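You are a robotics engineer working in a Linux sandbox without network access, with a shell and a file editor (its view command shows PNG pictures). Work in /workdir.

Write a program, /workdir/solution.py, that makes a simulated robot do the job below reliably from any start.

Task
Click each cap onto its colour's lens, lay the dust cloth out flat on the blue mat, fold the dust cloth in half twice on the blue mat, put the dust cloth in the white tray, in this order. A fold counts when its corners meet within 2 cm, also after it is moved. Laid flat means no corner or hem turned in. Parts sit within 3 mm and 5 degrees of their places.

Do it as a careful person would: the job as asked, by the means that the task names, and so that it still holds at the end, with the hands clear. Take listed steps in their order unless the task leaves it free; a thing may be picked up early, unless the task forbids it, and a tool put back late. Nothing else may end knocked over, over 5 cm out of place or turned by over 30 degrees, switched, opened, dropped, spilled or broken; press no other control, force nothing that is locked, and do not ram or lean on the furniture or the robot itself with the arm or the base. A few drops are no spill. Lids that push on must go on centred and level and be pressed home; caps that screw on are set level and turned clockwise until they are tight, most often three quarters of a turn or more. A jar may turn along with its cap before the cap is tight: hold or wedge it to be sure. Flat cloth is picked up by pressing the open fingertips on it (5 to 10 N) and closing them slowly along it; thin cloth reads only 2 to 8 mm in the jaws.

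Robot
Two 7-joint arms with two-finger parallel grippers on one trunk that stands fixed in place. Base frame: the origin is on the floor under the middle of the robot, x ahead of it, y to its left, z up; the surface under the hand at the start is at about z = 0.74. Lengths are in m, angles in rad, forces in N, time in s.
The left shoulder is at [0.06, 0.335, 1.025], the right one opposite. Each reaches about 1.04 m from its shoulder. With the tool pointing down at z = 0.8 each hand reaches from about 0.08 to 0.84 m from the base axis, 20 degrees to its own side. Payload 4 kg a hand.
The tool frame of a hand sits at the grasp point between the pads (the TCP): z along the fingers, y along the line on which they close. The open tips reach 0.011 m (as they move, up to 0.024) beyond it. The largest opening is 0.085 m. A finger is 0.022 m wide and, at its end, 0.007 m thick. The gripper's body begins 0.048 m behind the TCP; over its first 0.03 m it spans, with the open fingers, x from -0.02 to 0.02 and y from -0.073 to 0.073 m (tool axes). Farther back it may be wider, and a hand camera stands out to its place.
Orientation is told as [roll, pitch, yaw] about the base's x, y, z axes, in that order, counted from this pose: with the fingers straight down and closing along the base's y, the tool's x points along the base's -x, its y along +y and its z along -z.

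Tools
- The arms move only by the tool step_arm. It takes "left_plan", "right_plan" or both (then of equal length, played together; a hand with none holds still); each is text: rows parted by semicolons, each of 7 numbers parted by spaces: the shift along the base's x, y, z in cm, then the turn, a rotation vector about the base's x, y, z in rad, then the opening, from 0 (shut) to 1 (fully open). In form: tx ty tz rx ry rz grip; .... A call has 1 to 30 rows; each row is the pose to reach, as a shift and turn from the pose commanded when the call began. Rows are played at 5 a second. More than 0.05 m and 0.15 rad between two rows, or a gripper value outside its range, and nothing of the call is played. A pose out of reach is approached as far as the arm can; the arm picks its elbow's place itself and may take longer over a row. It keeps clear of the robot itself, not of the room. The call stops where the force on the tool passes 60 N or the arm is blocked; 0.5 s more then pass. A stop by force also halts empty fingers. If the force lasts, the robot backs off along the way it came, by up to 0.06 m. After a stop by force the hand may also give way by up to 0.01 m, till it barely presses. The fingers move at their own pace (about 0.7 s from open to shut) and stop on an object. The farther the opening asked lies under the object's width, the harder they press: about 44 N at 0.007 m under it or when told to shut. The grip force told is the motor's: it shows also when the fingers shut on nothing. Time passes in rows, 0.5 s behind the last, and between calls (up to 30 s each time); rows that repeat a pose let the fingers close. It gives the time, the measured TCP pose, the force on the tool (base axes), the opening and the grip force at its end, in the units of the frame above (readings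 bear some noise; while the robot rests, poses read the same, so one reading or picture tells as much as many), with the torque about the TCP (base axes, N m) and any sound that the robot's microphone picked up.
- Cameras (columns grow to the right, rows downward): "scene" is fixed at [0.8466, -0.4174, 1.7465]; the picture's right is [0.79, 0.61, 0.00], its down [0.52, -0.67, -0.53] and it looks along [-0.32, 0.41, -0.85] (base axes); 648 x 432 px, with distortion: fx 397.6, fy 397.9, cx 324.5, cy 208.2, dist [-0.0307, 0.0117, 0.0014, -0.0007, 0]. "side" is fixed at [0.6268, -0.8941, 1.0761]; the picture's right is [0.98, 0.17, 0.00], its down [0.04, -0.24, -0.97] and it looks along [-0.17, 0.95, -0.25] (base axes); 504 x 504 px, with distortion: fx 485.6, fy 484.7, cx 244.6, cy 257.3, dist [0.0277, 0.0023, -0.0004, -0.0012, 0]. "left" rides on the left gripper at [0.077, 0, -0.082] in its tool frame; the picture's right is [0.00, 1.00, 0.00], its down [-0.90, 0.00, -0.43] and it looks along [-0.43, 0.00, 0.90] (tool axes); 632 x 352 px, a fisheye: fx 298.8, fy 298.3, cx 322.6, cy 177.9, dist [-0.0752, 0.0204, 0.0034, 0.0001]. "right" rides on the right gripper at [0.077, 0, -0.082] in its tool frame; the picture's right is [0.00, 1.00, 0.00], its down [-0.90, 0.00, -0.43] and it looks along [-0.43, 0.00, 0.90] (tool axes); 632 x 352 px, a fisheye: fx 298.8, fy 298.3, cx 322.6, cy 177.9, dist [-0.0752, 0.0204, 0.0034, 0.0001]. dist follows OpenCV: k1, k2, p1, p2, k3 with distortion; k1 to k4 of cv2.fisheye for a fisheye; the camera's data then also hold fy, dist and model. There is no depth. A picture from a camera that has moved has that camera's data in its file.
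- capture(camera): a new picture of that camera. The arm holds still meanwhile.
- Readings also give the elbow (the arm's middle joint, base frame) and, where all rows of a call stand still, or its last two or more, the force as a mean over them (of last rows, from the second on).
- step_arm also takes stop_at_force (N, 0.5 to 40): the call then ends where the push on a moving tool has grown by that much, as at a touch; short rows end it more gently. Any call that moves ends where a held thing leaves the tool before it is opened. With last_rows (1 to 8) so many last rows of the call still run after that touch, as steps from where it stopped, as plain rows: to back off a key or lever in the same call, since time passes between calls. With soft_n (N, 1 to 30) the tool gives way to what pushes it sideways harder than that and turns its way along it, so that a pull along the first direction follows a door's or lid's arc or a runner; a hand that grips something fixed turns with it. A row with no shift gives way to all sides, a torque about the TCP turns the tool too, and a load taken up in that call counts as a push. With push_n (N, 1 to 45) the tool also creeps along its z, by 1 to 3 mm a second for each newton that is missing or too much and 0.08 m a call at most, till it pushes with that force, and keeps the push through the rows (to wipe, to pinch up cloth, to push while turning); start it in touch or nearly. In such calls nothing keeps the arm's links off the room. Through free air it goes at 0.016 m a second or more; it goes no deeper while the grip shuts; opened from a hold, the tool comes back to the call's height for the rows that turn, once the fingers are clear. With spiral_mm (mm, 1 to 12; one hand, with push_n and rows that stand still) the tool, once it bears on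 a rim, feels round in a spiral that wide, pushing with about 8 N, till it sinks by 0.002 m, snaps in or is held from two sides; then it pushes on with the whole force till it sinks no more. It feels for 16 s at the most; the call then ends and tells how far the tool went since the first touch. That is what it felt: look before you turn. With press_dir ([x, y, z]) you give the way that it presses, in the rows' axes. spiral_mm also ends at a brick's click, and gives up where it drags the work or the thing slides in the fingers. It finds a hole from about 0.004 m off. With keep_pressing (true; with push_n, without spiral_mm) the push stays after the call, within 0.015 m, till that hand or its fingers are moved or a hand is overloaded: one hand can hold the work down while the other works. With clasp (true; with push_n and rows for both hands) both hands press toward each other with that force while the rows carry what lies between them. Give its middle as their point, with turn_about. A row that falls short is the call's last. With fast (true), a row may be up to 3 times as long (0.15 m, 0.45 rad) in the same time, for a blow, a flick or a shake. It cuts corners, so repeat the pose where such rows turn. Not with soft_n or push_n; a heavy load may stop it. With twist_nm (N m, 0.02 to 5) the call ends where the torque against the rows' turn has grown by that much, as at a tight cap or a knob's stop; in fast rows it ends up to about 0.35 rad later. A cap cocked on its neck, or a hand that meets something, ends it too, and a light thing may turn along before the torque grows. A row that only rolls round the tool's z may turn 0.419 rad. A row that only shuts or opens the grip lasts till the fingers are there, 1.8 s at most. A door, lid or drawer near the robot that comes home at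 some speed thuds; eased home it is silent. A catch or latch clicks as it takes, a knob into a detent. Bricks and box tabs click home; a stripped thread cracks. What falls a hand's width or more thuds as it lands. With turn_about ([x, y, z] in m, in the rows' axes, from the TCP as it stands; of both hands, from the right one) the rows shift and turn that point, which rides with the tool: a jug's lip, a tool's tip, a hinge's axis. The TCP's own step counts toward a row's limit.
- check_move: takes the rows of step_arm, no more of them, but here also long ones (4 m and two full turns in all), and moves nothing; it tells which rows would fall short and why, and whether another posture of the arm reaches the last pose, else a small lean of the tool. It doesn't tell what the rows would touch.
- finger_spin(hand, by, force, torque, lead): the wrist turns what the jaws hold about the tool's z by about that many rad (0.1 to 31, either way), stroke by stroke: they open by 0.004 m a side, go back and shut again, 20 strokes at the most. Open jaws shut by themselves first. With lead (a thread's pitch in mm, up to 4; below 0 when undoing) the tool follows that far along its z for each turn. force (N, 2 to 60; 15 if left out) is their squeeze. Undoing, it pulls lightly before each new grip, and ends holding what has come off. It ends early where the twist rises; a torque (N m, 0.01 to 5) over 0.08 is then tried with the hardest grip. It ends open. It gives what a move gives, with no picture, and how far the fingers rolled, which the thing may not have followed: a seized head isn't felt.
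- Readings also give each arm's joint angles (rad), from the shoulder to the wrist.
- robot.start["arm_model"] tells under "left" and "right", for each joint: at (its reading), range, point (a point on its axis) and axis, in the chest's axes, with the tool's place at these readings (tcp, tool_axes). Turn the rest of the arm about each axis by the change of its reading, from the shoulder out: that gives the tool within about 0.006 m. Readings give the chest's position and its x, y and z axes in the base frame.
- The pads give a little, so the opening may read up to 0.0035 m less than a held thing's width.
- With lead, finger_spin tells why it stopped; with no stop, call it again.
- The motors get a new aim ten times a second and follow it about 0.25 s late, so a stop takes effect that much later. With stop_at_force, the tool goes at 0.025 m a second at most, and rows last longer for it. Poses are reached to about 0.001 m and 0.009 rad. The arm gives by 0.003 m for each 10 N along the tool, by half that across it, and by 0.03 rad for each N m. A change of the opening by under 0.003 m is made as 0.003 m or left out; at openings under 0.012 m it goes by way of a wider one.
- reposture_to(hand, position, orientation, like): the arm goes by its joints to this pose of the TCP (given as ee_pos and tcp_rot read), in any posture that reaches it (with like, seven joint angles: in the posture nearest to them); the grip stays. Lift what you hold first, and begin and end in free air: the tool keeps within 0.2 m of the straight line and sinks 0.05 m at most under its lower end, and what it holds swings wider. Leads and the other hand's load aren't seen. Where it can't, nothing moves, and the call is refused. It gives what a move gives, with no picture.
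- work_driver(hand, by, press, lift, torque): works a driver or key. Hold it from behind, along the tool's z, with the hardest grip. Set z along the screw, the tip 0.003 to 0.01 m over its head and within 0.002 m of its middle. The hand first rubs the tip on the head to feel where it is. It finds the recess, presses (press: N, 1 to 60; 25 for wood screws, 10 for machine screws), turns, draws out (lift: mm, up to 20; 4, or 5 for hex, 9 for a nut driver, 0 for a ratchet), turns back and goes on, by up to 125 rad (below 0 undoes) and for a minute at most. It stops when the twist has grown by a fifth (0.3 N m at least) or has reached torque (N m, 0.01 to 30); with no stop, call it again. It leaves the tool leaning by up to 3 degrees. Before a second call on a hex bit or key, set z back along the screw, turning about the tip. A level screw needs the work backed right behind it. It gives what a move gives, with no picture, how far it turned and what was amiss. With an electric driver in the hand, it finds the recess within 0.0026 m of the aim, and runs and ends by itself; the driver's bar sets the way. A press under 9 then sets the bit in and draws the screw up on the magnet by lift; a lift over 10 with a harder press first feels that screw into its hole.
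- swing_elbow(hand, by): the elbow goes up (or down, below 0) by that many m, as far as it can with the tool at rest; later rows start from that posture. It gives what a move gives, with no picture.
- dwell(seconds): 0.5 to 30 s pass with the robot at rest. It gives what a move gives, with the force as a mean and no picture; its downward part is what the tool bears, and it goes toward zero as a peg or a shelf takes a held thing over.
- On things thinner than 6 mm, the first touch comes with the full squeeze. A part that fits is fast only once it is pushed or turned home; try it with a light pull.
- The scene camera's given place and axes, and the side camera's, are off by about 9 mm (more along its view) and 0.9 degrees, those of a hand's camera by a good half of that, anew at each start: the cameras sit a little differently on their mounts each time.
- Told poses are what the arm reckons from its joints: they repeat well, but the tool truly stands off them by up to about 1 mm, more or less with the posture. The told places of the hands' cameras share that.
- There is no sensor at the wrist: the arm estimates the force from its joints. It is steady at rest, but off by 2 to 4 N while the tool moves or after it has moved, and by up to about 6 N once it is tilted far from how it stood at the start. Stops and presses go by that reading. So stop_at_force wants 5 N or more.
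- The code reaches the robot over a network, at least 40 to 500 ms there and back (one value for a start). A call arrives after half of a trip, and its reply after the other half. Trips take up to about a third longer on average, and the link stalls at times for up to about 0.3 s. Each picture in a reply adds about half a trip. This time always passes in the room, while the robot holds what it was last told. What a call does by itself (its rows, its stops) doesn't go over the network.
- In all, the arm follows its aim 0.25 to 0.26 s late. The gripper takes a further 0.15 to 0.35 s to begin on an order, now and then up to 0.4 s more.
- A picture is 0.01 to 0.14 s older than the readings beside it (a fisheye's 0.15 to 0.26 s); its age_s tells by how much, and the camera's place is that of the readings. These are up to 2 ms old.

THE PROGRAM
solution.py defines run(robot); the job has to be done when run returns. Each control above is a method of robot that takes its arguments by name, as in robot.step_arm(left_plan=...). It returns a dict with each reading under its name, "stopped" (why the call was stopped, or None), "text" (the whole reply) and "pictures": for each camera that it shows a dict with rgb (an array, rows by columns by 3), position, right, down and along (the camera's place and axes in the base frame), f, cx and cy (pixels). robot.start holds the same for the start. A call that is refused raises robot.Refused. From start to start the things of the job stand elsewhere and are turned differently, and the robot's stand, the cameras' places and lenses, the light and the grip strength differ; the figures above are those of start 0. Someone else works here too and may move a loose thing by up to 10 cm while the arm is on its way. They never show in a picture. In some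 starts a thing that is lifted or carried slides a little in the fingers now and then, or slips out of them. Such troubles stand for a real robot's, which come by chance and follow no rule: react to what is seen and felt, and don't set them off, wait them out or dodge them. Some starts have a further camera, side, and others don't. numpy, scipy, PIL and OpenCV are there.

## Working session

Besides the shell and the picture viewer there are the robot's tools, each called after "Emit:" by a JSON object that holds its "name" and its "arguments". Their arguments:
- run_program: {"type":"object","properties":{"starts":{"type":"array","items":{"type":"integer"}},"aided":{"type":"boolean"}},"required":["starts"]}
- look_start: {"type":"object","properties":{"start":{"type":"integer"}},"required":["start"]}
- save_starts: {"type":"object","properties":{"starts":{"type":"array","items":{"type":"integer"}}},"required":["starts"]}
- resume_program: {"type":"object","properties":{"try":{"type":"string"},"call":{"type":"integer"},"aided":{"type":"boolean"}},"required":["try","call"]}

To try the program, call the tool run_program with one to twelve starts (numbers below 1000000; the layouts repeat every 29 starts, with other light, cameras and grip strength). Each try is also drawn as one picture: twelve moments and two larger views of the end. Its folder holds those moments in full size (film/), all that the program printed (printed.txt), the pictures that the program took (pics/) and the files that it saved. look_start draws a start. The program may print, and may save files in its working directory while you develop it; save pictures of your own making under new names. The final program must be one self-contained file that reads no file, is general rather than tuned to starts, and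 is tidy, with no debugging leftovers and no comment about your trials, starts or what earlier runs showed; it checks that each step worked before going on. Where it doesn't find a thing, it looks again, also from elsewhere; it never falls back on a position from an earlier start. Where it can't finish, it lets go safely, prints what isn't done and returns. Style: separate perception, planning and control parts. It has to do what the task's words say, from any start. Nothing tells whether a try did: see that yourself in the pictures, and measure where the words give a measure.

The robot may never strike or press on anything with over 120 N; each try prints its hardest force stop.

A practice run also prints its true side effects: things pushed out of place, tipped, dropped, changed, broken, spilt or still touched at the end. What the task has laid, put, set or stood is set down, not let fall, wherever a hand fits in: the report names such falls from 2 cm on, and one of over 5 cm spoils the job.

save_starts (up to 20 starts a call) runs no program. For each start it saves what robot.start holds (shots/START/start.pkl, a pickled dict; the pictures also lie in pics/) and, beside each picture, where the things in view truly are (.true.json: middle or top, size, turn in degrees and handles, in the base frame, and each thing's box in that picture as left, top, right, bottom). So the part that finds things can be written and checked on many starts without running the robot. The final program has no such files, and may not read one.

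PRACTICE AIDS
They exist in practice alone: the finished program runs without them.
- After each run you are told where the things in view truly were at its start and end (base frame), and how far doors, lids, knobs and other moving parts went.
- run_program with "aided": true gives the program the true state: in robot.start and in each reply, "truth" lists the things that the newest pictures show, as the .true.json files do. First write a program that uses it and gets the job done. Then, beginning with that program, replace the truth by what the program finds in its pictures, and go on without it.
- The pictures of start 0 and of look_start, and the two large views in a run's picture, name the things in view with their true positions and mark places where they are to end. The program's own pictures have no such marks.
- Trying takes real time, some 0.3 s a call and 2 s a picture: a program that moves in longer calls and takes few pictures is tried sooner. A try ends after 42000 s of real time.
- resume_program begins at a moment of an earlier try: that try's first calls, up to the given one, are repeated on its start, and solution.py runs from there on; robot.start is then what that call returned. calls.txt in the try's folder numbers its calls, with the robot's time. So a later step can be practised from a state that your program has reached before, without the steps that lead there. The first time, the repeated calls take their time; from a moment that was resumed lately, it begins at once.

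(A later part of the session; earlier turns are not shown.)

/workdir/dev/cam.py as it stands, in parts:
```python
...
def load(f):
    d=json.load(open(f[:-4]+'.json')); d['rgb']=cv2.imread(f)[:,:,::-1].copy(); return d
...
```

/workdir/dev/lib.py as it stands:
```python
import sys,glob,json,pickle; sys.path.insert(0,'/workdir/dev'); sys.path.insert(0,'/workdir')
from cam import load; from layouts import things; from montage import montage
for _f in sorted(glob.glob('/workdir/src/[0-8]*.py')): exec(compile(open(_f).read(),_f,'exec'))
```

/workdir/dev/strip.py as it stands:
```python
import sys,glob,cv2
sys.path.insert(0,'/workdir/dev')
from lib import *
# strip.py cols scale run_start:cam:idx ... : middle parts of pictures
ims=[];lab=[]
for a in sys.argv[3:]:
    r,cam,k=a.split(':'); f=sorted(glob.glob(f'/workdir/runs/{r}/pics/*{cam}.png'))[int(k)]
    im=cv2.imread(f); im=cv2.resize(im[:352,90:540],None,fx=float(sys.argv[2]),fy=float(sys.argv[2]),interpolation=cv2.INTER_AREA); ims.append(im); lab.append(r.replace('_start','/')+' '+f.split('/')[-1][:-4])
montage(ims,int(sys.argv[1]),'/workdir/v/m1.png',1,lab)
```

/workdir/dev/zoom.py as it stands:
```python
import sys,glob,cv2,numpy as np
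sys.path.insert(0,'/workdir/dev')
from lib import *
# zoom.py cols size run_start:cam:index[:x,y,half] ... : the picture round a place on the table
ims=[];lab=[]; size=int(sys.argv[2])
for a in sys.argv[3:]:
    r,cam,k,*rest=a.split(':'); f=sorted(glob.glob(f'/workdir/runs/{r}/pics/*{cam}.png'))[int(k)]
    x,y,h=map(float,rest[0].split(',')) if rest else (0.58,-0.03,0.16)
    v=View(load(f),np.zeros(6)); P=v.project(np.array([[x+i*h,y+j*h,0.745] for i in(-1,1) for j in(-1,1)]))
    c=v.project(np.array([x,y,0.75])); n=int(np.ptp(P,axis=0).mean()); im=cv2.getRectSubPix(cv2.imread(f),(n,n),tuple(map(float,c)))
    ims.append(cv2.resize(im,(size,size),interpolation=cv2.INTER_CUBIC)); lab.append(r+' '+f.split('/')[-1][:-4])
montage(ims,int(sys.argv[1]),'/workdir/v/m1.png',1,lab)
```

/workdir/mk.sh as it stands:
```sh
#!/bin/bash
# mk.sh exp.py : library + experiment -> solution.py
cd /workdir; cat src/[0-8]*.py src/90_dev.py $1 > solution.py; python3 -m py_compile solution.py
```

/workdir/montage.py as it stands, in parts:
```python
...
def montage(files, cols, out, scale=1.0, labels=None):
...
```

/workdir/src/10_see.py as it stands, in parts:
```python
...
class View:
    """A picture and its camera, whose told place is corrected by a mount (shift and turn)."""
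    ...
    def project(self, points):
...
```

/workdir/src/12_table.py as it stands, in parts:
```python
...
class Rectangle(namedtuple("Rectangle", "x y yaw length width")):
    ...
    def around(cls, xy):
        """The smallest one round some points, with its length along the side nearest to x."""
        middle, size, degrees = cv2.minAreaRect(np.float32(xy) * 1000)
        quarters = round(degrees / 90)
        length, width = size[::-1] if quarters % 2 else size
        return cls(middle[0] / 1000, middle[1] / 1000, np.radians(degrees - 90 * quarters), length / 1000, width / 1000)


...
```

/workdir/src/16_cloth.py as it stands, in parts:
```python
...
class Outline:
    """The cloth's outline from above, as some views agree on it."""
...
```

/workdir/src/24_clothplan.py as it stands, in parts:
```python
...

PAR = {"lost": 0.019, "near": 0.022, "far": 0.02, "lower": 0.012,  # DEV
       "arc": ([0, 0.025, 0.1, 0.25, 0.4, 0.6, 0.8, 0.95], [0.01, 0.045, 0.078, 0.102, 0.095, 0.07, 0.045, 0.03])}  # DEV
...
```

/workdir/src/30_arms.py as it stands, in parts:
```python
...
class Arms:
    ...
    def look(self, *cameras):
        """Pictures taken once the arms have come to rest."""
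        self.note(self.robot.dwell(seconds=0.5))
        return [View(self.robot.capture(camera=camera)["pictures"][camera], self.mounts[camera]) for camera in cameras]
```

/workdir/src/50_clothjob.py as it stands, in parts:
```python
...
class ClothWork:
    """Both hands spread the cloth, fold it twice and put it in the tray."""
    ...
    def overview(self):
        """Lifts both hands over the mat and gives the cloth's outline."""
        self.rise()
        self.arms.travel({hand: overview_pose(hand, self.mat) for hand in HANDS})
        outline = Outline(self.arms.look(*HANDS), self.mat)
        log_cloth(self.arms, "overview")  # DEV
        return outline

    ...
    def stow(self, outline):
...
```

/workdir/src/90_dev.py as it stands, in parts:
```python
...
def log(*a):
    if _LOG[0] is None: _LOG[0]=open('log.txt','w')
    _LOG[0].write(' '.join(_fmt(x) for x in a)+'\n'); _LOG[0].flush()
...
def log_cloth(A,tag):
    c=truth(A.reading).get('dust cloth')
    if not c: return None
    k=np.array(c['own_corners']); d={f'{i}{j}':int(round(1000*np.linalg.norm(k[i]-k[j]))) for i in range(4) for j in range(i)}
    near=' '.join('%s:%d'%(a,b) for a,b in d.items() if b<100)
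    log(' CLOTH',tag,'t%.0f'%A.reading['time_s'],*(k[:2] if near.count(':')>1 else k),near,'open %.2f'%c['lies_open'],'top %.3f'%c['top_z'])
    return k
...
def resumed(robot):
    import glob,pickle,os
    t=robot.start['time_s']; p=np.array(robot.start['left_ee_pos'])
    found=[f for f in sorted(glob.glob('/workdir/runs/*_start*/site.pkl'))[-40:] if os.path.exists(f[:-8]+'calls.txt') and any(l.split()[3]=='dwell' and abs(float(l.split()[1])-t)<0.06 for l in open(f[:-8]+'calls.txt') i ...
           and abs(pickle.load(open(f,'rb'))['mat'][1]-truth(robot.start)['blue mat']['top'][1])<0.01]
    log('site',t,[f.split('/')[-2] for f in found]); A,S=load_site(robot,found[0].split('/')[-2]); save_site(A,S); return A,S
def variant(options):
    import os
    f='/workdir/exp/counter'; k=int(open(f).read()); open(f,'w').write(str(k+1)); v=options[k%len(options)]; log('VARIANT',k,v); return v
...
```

Emit:
{"name": "resume_program", "arguments": {"try": "066_start3", "call": 99, "aided": true}}

```text
start 3: the program ran to its end; ended at 196 s after 30 calls; force stops 0; side effects: lc cloth is still touched; picture: runs/069_start3/film.png
truly, at the start (base frame, m): purple lens cap middle [0.68, -0.404, 0.746], turned -147.0 degrees; red lens cap middle [0.59, -0.352, 0.746], turned 109.0 degrees; yellow lens cap middle [0.658, -0.336, 0.746], turned -20.0 degrees; green lens cap middle [0.749, -0.363, 0.746], turned -108.0 degrees; blue lens cap middle [0.487, -0.395, 0.746], turned -19.0 degrees; dust cloth middle [0.631, 0.083, 0.751], its own corners [[0.51, -0.122, 0.743], [0.657, -0.049, 0.743], [0.758, 0.28, 0.761], [0.627, 0.211, 0.743]], 38% lying open; blue mat top [0.675, 0.04, 0.742], turned -90.0 degrees; white tray top [0.673, 0.436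, 0.744], turned -91.0 degrees; chamber cover middle [0.58, -0.52, 0.757], turned -90.0 degrees; scrap tray middle [0.72, -0.52, 0.751], turned -90.0 degrees
truly, at the end (base frame, m): purple lens cap middle [0.68, -0.404, 0.746], turned -147.0 degrees; red lens cap middle [0.59, -0.352, 0.746], turned 109.0 degrees; yellow lens cap middle [0.658, -0.336, 0.746], turned -20.0 degrees; green lens cap middle [0.749, -0.363, 0.746], turned -108.0 degrees; blue lens cap middle [0.487, -0.395, 0.746], turned -19.0 degrees; dust cloth middle [0.555, -0.039, 0.752], its own corners [[0.51, -0.145, 0.746], [0.499, -0.114, 0.79], [0.497, -0.112, 0.79], [0.509, -0.14, 0.747]], 25% lying open; blue mat top [0.675, 0.04, 0.742], turned -90.0 degrees; white tray top [0.673, 0.436, 0.744], turned -91.0 degrees; chamber cover middle [0.58, -0.52, 0.757], turned -90.0 degrees
['scene', 'right', 'left', 'side']
```

```bash
cd /workdir; tail -6 runs/069_start3/log.txt; cat runs/069_start3/printed.txt; python3 dev/zoom.py 6 250 $(for k in 0 1 2 3 4 5; do echo 069_start3:scene:$k:0.55,0.02,0.15; done); cp v/m1.png v/a.png;  python3 dev/strip.py 6 0.5556 $(for k in 1 2 3 4 5 6; do echo 069_start3:right:$k; done); python3 -c "
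import cv2,numpy as np
a=cv2.imread('v/a.png');b=cv2.imread('v/m1.png');b=cv2.resize(b,(a.shape[1],b.shape[0]));cv2.imwrite('v/m1.png',np.vstack([a,b]))"
```

```text
[0.3 1.4] (([187 233] 0.0830) ([31 244] 0.0906))
[0.1 -3.9] (([188 191] 0.0911) ([27 199] 0.1004))
[0.2 -6.2] (([183 157] 0.0813) ([24 165] 0.0910))
[2.3 -11.4] (([182 123] 0.0658) ([23 129] 0.0741))
[2.3 -11.4] (([178 76] 0.0457) ([20 80] 0.0507))
[2.3 -11.4] (([174 31] 0.0339) ([17.5 35] 0.0333))
['scene', 'right', 'left', 'side']
```

View /workdir/v/m1.png

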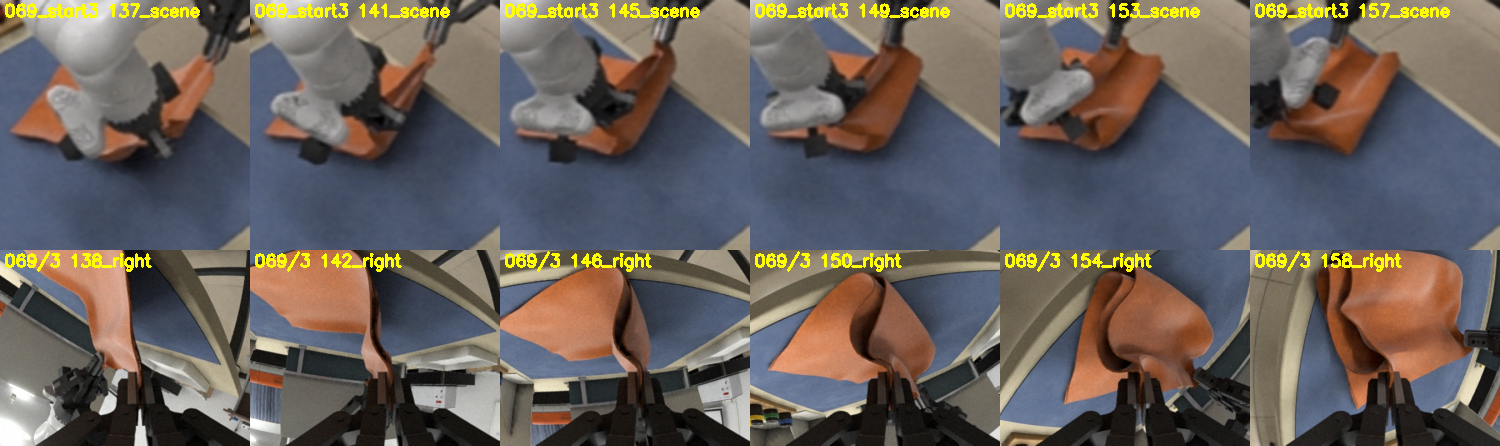

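```bash
cd /workdir; cat > dev/t_res2.py <<'E'
import pickle,re
from lib import *
ims=[];lab=[]
for r in sys.argv[2:]:
    d=pickle.load(open(f'runs/{r}/site.pkl','rb')); mat=Rectangle(*d['mat'])
    L=[l for l in open(f'runs/{r}/log.txt') if 'CLOTH overview' in l][-1]
    c=np.array([[float(x) for x in m.split()] for m in re.findall(r'\[([^\]]*)\]',L)])/1000; c0=c[c[:,2].argmin()][:2] if 0 else c[0][:2]
    k=len(glob.glob(f'runs/{r}/pics/*right.png'))-1
    v=View(load(sorted(glob.glob(f'runs/{r}/pics/*right.png'))[k]),d['mounts']['right'])
    o=Outline([v],mat); R=Rectangle.around(o.border); ax=R.axes
    g=np.stack(np.meshgrid(np.arange(-0.03,0.24,0.001),np.arange(0.19,-0.05,-0.001)),-1)@ax+c0
    px=v.project(np.dstack([g,np.full(g.shape[:2],0.748)])).astype(np.float32)
    im=cv2.remap(v.smooth,px[...,0],px[...,1],cv2.INTER_CUBIC); m=np.median(im[80:150,60:180],axis=(0,1))
    im=np.clip((im-m)*3+m*0.8,0,1); im=(im[:,:,::-1]*255).astype(np.uint8).copy()
    for y in (0,125,149): cv2.line(im,(0,190-y),(20,190-y),(255,255,255),1); cv2.line(im,(250,190-y),(270,190-y),(255,255,255),1)
    for p in c: q=(p[:2]-c0)@ax.T*1000; cv2.circle(im,(int(30+q[0]),int(190-q[1])),2,(0,255,0),-1)
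    ims.append(im); lab.append(r[:3]+r[9:]+' %.0fx%.0f'%(R.length*1000,R.width*1000))
montage(ims,int(sys.argv[1]),'v/m1.png',1,lab)
E
python3 dev/t_res2.py 5 $(for r in 055 058 061 062 063 064 065 066 067 068; do echo ${r}_start3; done)
```

```text
(no output)
```

View /workdir/v/m1.png

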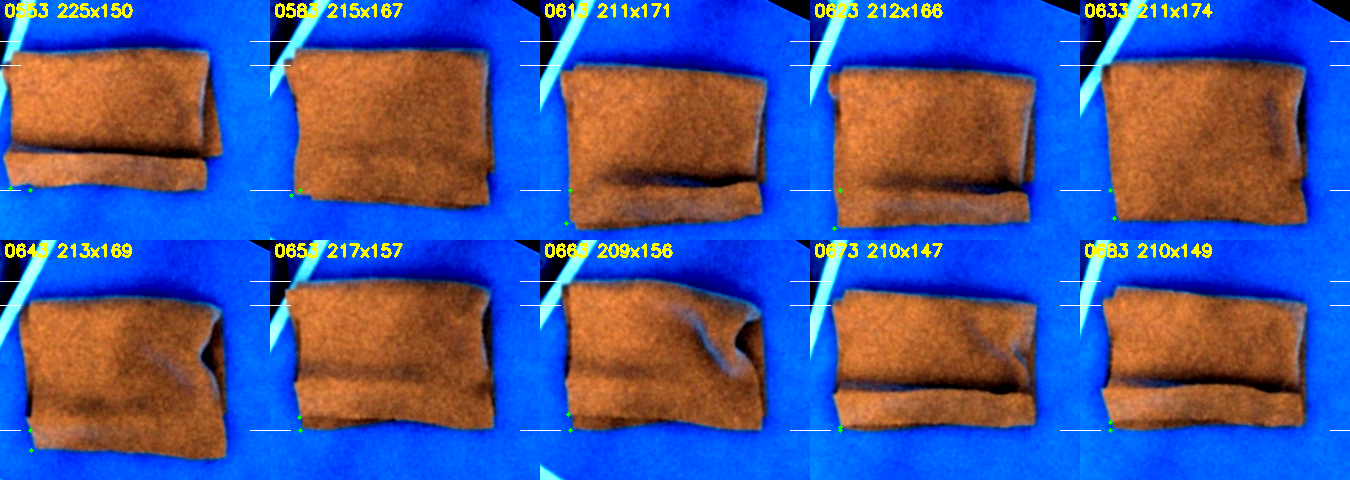

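```bash
cd /workdir; for s in 1 3 7 9 12 14 20; do echo "== $s"; sed -n '/^folded/,$p' runs/050_start$s/log.txt | grep -v STEP | cut -c1-190; done; sed -n '/folded\|stow/,$p' runs/039*/log.txt | tail -12 | cut -c1-200; cat dev/layouts.py | head -30; cat dev/t_tray.py
```

```text
== 1
folded [587 -60 633 216 150] area 1.109 out 0.0248
tray [640 331 92 265 215] 1.0000 None
 pinch 0.000 (3.77 0.00) ((l c2 w2.5 [-66 127 21]))
 CLOTH carried t224 [520 263 748] [578 230 749] {'10': 67, '20': 66, '21': 3, '30': 6, '31': 65, '32': 65} open 0.22 top 0.824
 CLOTH stowed t232 [521 271 748] [583 247 749] {'10': 66, '20': 66, '21': 3, '30': 6, '31': 66, '32': 65} open 0.27 top 0.771
in tray -0.0091 [638 329 65 199 149]
== 3
folded [572 -33 365 198 141] area 0.941 out 0.0070
TROUBLE an arm could not go on
 CLOTH end t198 [502 -133 744] [523 -134 749] {'10': 22, '20': 13, '21': 13, '30': 4, '31': 22, '32': 11} open 0.24 top 0.773
== 7
folded [583 -125 428 210 142] area 1.042 out 0.0081
tray [674 292 52 265 215] 1.0000 None
 pinch 0.000 (3.57 0.00) ((l c2 w1.9 [-67 130 20]))
 CLOTH carried t168 [561 223 745] [598 205 753] {'10': 42, '20': 42, '21': 7, '30': 4, '31': 40, '32': 40} open 0.19 top 0.827
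 CLOTH stowed t173 [563 223 745] [601 209 753] {'10': 41, '20': 42, '21': 7, '30': 4, '31': 39, '32': 40} open 0.26 top 0.777
in tray -0.0187 [667 289 26 200 149]
== 9
folded [576 -74 329 200 164] area 1.121 out 0.0087
tray [582 329 -21 266 216] 0.9583 None
 pinch 0.000 (3.47 0.00) ((l c3 w0.0 [-97 111 20]))
 CLOTH carried t158 [507 -181 745] [494 -160 751] {'10': 25, '20': 6, '21': 29, '30': 21, '31': 9, '32': 23} open 0.28 top 0.770
 CLOTH stowed t164 [507 -181 745] [494 -160 751] {'10': 25, '20': 6, '21': 29, '30': 21, '31': 9, '32': 23} open 0.28 top 0.770
in tray 0.4091 [580 -84 321 201 156]
== 12
folded [598 -35 450 198 142] area 0.946 out 0.0078
TROUBLE an arm could not go on
 CLOTH end t180 [533 -132 743] [550 -135 747] {'10': 18, '20': 13, '21': 6, '30': 5, '31': 18, '32': 14} open 0.24 top 0.778
== 14
folded [571 -118 399 201 141] area 0.977 out 0.0084
tray [653 272 72 265 216] 1.0000 None
 pinch 0.000 (3.54 0.00) ((l c2 w3.9 [-84 112 21]))
 CLOTH carried t180 [542 221 745] [564 184 749] {'10': 43, '20': 61, '21': 21, '30': 3, '31': 43, '32': 61} open 0.22 top 0.840
 CLOTH stowed t187 [542 226 745] [568 196 750] {'10': 40, '20': 58, '21': 23, '30': 3, '31': 40, '32': 59} open 0.30 top 0.775
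in tray -0.0129 [650 258 74 202 160]
== 20
folded [574 -26 404 204 141] area 1.012 out 0.0082
tray [613 446 22 265 215] 1.0000 None
 pinch 0.000 (3.55 0.00) ((l c1 w2.0 [-53 129 14.8]))
 CLOTH carried t216 [510 364 747] [563 353 756] {'10': 55, '20': 37, '21': 19, '30': 6, '31': 49, '32': 31} open 0.18 top 0.830
 CLOTH stowed t223 [509 374 747] [562 362 756] {'10': 55, '20': 37, '21': 19, '30': 7, '31': 49, '32': 30} open 0.26 top 0.780
in tray -0.0188 [611 443 27 196 141]
import json,numpy as np,glob
def things(s):
    T={}
    for f in glob.glob(f'shots/{s}/pics/*.true.json'):
        for t in json.load(open(f))['things']: T[t['name']]=t
    return T
if __name__=='__main__':
  for s in range(29):
    T=things(s); t=T['white tray']; m=T['blue mat']
    t['top']=t.get('top') or t.get('centre'); x,y,_=t['top']
    a=np.array([x-0.08,y+0.07,0.92])-[0.06,-0.335,1.025]; b=np.array([x-0.08,y-0.075,0.76])-[0.06,-0.335,1.025]
    print(s,t['top'],t['yaw'],m['top'][1],'start %.3f end %.3f'%(np.linalg.norm(a),np.linalg.norm(b)))
from lib import *
def err(s,tray,q):
    t=things(s)['white tray']; tp=t.get('top') or t.get('centre')
    return 'none' if tray is None else '%.0f %.0f %.1f q%.2f'%(1000*(tray.x-tp[0]),1000*(tray.y-tp[1]),np.degrees(wrap(tray.yaw-np.radians(t['yaw']),np.pi/2)),q)
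out=[]
for s in range(40):
    yc=things(s)['blue mat']['top'][1]; mat=Rectangle(0.675,yc,0,0.46,0.5)
    v=View(load(f'shots/{s}/pics/000_scene.png'),np.zeros(6)); calibrate([v],mat,0.0001)
    out.append('%d: %s'%(s,err(s,*find_tray(v,mat))))
print(' | '.join(out))
for s in (0,1,2,3,5,7,8,10,11,14,16,30):
    yc=things(s)['blue mat']['top'][1]; mat=Rectangle(0.675,yc,0,0.46,0.5); o=[]
    for h in HANDS:
        M=np.zeros(6); V=[View(load(f),M) for f in sorted(glob.glob(f'runs/041_start{s}/pics/*{h}.png'))]; m=calibrate(V,mat)
        e=table_front(V,m); c=DEBUG['front']
        o.append('%s edge %s gap %s peak %.1f/%.1f y%.0f'%(h[0],e and '%.3f'%e,e and '%.0f'%(1000*(m.x-m.length/2-e)),np.max(c),np.median(c),1000*(m.y-yc)))
        if h=='left': o.append(err(s,*max([find_tray(v,m) for v in V],key=lambda t:t[1])))
    print(s,o)sed: can't read runs/039*/log.txt: No such file or directory
```

```bash
cd /workdir; for s in 1 7 14 20; do grep "CLOTH overview" runs/050_start$s/log.txt | tail -1 | cut -c1-150; done; tail -5 runs/068_start3/calls.txt; sed -i 's/"near": 0.022, "far": 0.02, "lower": 0.012/"near": 0.026, "far": 0.02, "lower": 0.02/' src/24_clothplan.py
cat > exp/r5.py <<'E'
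def run(robot):
    global CLAMP_INSET,CLAMP_OPENING
    A,S=resumed(robot); W=ClothWork(A,S)
    CLAMP_INSET,CLAMP_OPENING=variant([(0.028,0.6),(0.045,0.8)])
    lift=W.lift
    def l2(h,z): lift(h,z); A.look('left')
    W.lift=l2
    try:
        W.stow(W.overview())
    except Trouble as t:
        log('TROUBLE',t); log(A.reading['text'][:300]); log_cloth(A,'end'); A.look('scene')
E
echo 0 > exp/counter; ./mk.sh exp/r5.py
```

```text
 CLOTH overview t203 [504 -172 746] [581 -162 745] {'10': 78, '20': 71, '21': 8, '30': 8, '31': 78, '32': 71} open 0.28 top 0.772
 CLOTH overview t148 [504 -225 744] [558 -219 752] {'10': 55, '20': 46, '21': 9, '30': 5, '31': 54, '32': 46} open 0.27 top 0.772
 CLOTH overview t160 [497 -211 744] [528 -220 746] {'10': 32, '20': 22, '21': 11, '30': 3, '31': 33, '32': 22} open 0.24 top 0.779
 CLOTH overview t192 [501 -127 746] [544 -120 751] {'10': 44, '20': 33, '21': 11, '30': 5, '31': 42, '32': 32} open 0.26 top 0.775
116 203.6 s reposture_to
117 205.0 s step_arm
118 206.1 s dwell
119 206.2 s capture
120 206.4 s capture
```

Emit:
{"name": "resume_program", "arguments": {"try": "068_start3", "call": 118, "aided": true}}

```text
start 3: the program ran to its end; ended at 236 s after 21 calls; force stops 0; side effects: none; picture: runs/070_start3/film.png
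truly, at the start (base frame, m): purple lens cap middle [0.68, -0.404, 0.746], turned -147.0 degrees; red lens cap middle [0.59, -0.352, 0.746], turned 109.0 degrees; yellow lens cap middle [0.658, -0.336, 0.746], turned -20.0 degrees; green lens cap middle [0.749, -0.363, 0.746], turned -108.0 degrees; blue lens cap middle [0.487, -0.395, 0.746], turned -19.0 degrees; dust cloth middle [0.631, 0.083, 0.751], its own corners [[0.51, -0.122, 0.743], [0.657, -0.049, 0.743], [0.758, 0.28, 0.761], [0.627, 0.211, 0.743]], 38% lying open; blue mat top [0.675, 0.04, 0.742], turned -90.0 degrees; white tray top [0.673, 0.436, 0.744], turned -91.0 degrees; chamber cover middle [0.58, -0.52, 0.757], turned -90.0 degrees; scrap tray middle [0.72, -0.52, 0.751], turned -90.0 degrees
truly, at the end (base frame, m): purple lens cap middle [0.68, -0.404, 0.746], turned -147.0 degrees; red lens cap middle [0.59, -0.352, 0.746], turned 109.0 degrees; yellow lens cap middle [0.658, -0.336, 0.746], turned -20.0 degrees; green lens cap middle [0.749, -0.363, 0.746], turned -108.0 degrees; blue lens cap middle [0.487, -0.395, 0.746], turned -19.0 degrees; dust cloth middle [0.673, 0.428, 0.749], its own corners [[0.578, 0.363, 0.745], [0.576, 0.374, 0.754], [0.578, 0.374, 0.75], [0.581, 0.362, 0.748]], 26% lying open; blue mat top [0.675, 0.04, 0.742], turned -90.0 degrees; white tray top [0.673, 0.436, 0.744], turned -91.0 degrees; white tray middle [0.673, 0.436, 0.755], turned -91.0 degrees; chamber cover middle [0.58, -0.52, 0.757], turned -90.0 degrees; scrap tray middle [0.72, -0.52, 0.751], turned -90.0 degrees
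```

Emit:
{"name": "resume_program", "arguments": {"try": "068_start3", "call": 118, "aided": true}}

```text
start 3: the program ran to its end; ended at 234 s after 21 calls; force stops 0; side effects: none; picture: runs/071_start3/film.png
truly, at the start (base frame, m): purple lens cap middle [0.68, -0.404, 0.746], turned -147.0 degrees; red lens cap middle [0.59, -0.352, 0.746], turned 109.0 degrees; yellow lens cap middle [0.658, -0.336, 0.746], turned -20.0 degrees; green lens cap middle [0.749, -0.363, 0.746], turned -108.0 degrees; blue lens cap middle [0.487, -0.395, 0.746], turned -19.0 degrees; dust cloth middle [0.631, 0.083, 0.751], its own corners [[0.51, -0.122, 0.743], [0.657, -0.049, 0.743], [0.758, 0.28, 0.761], [0.627, 0.211, 0.743]], 38% lying open; blue mat top [0.675, 0.04, 0.742], turned -90.0 degrees; white tray top [0.673, 0.436, 0.744], turned -91.0 degrees; chamber cover middle [0.58, -0.52, 0.757], turned -90.0 degrees; scrap tray middle [0.72, -0.52, 0.751], turned -90.0 degrees
truly, at the end (base frame, m): purple lens cap middle [0.68, -0.404, 0.746], turned -147.0 degrees; red lens cap middle [0.59, -0.352, 0.746], turned 109.0 degrees; yellow lens cap middle [0.658, -0.336, 0.746], turned -20.0 degrees; green lens cap middle [0.749, -0.363, 0.746], turned -108.0 degrees; blue lens cap middle [0.487, -0.395, 0.746], turned -19.0 degrees; dust cloth middle [0.673, 0.433, 0.751], its own corners [[0.59, 0.359, 0.745], [0.574, 0.37, 0.75], [0.582, 0.351, 0.746], [0.593, 0.365, 0.746]], 28% lying open; blue mat top [0.675, 0.04, 0.742], turned -90.0 degrees; white tray top [0.673, 0.436, 0.744], turned -91.0 degrees; white tray middle [0.673, 0.436, 0.755], turned -91.0 degrees; chamber cover middle [0.58, -0.52, 0.757], turned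 -90.0 degrees; scrap tray middle [0.72, -0.52, 0.751], turned -90.0 degrees
```

```bash
cd /workdir; for r in 070 071; do grep -v "^site\|VAR" runs/${r}_start3/log.txt | cut -c1-150; done; python3 dev/strip.py 4 0.75 $(for r in 070 071; do for k in 1 2 3 -1; do echo ${r}_start3:left:$k; done; done)
```

```text
 CLOTH overview t208 [506 -146 745] [504 -139 750] 10:9 20:9 21:4 30:3 31:6 32:7 open 0.25 top 0.768
folded [575 -47 322 201 143] area 0.966 out 0.0076
tray [673 437 -13.8 265 215] 1.0000 None
 pinch 0.000 (3.46 0.00) ((l c2 w1.9 [-94 112 19.6]))
 CLOTH carried t229 [574 359 745] [573 369 754] 10:13 20:11 21:4 30:4 31:13 32:11 open 0.18 top 0.827
 CLOTH stowed t236 [578 363 745] [576 374 754] 10:14 20:12 21:4 30:4 31:14 32:13 open 0.26 top 0.771
in tray -0.0278 [674 436 -6.3 200 146]
 CLOTH overview t208 [506 -146 745] [504 -139 750] 10:9 20:9 21:4 30:3 31:6 32:7 open 0.25 top 0.768
folded [575 -47 321 201 143] area 0.965 out 0.0077
tray [673 437 -13.8 265 215] 1.0000 None
 pinch 0.000 (3.46 0.00) ((l c2 w3.5 [-82 100 17.7]))
 CLOTH carried t229 [589 359 745] [574 373 749] 10:21 20:11 21:22 30:7 31:21 32:18 open 0.20 top 0.841
 CLOTH stowed t234 [590 359 745] [574 370 750] 10:20 20:11 21:21 30:7 31:20 32:18 open 0.28 top 0.784
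in tray -0.0214 [673 428 -25 197 151]
```

View /workdir/v/m1.png

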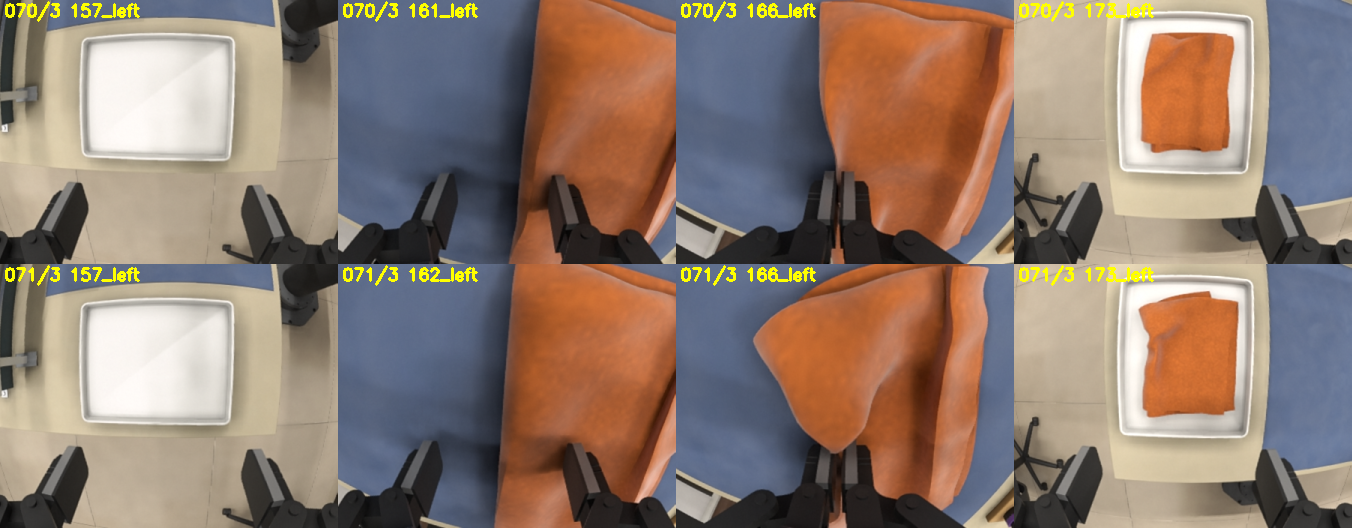

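```bash
cd /workdir; python3 dev/t_tray.py 2>&1 | cut -c1-1100 | head -3; ls shots | wc -l
```

```text
0: -0 4 -0.7 q1.00 | 1: -1 5 -0.1 q1.00 | 2: -2 3 -0.4 q1.00 | 3: -3 0 0.2 q1.00 | 4: -2 8 -0.6 q0.62 | 5: -2 0 0.3 q1.00 | 6: -1 -2 0.1 q1.00 | 7: -1 7 -0.1 q1.00 | 8: 1 9 -0.9 q0.75 | 9: -1 2 -0.4 q0.75 | 10: -7 96 1.3 q0.12 | 11: 1 2 -0.0 q0.62 | 12: -2 4 0.5 q1.00 | 13: -1 12 0.3 q0.96 | 14: -1 3 -0.1 q1.00 | 15: -2 6 -1.2 q0.79 | 16: -2 3 -0.2 q0.92 | 17: -0 8 -0.1 q1.00 | 18: -1 -12 -0.3 q0.54 | 19: -2 4 -0.3 q1.00 | 20: -2 37 0.2 q1.00 | 21: -1 7 -0.3 q0.79 | 22: 0 3 0.1 q0.79 | 23: 34 7 -0.7 q0.88 | 24: -1 5 0.0 q1.00 | 25: -8 51 -0.5 q0.42 | 26: -0 4 0.2 q0.67 | 27: -1 4 -0.3 q1.00 | 28: -2 2 -0.4 q1.00 | 29: -2 3 -0.4 q1.00 | 30: 0 2 0.1 q0.79 | 31: 5 44 -1.6 q0.46 | 32: -1 37 0.8 q1.00 | 33: -0 4 -0.7 q1.00 | 34: -2 4 0.1 q0.92 | 35: 1 0 -0.0 q1.00 | 36: 0 3 -0.1 q0.75 | 37: -2 5 0.1 q1.00 | 38: -0 0 -0.4 q1.00 | 39: -5 -10 0.5 q0.62
0 ['l edge 0.432 gap 13 peak 24.3/6.4 y-0', '-1 -0 -0.5 q1.00', 'r edge 0.434 gap 12 peak 23.5/4.4 y-1']
1 ['l edge 0.432 gap 13 peak 28.7/6.0 y3', '-2 3 0.2 q1.00', 'r edge 0.430 gap 13 peak 19.5/4.4 y2']
40
```

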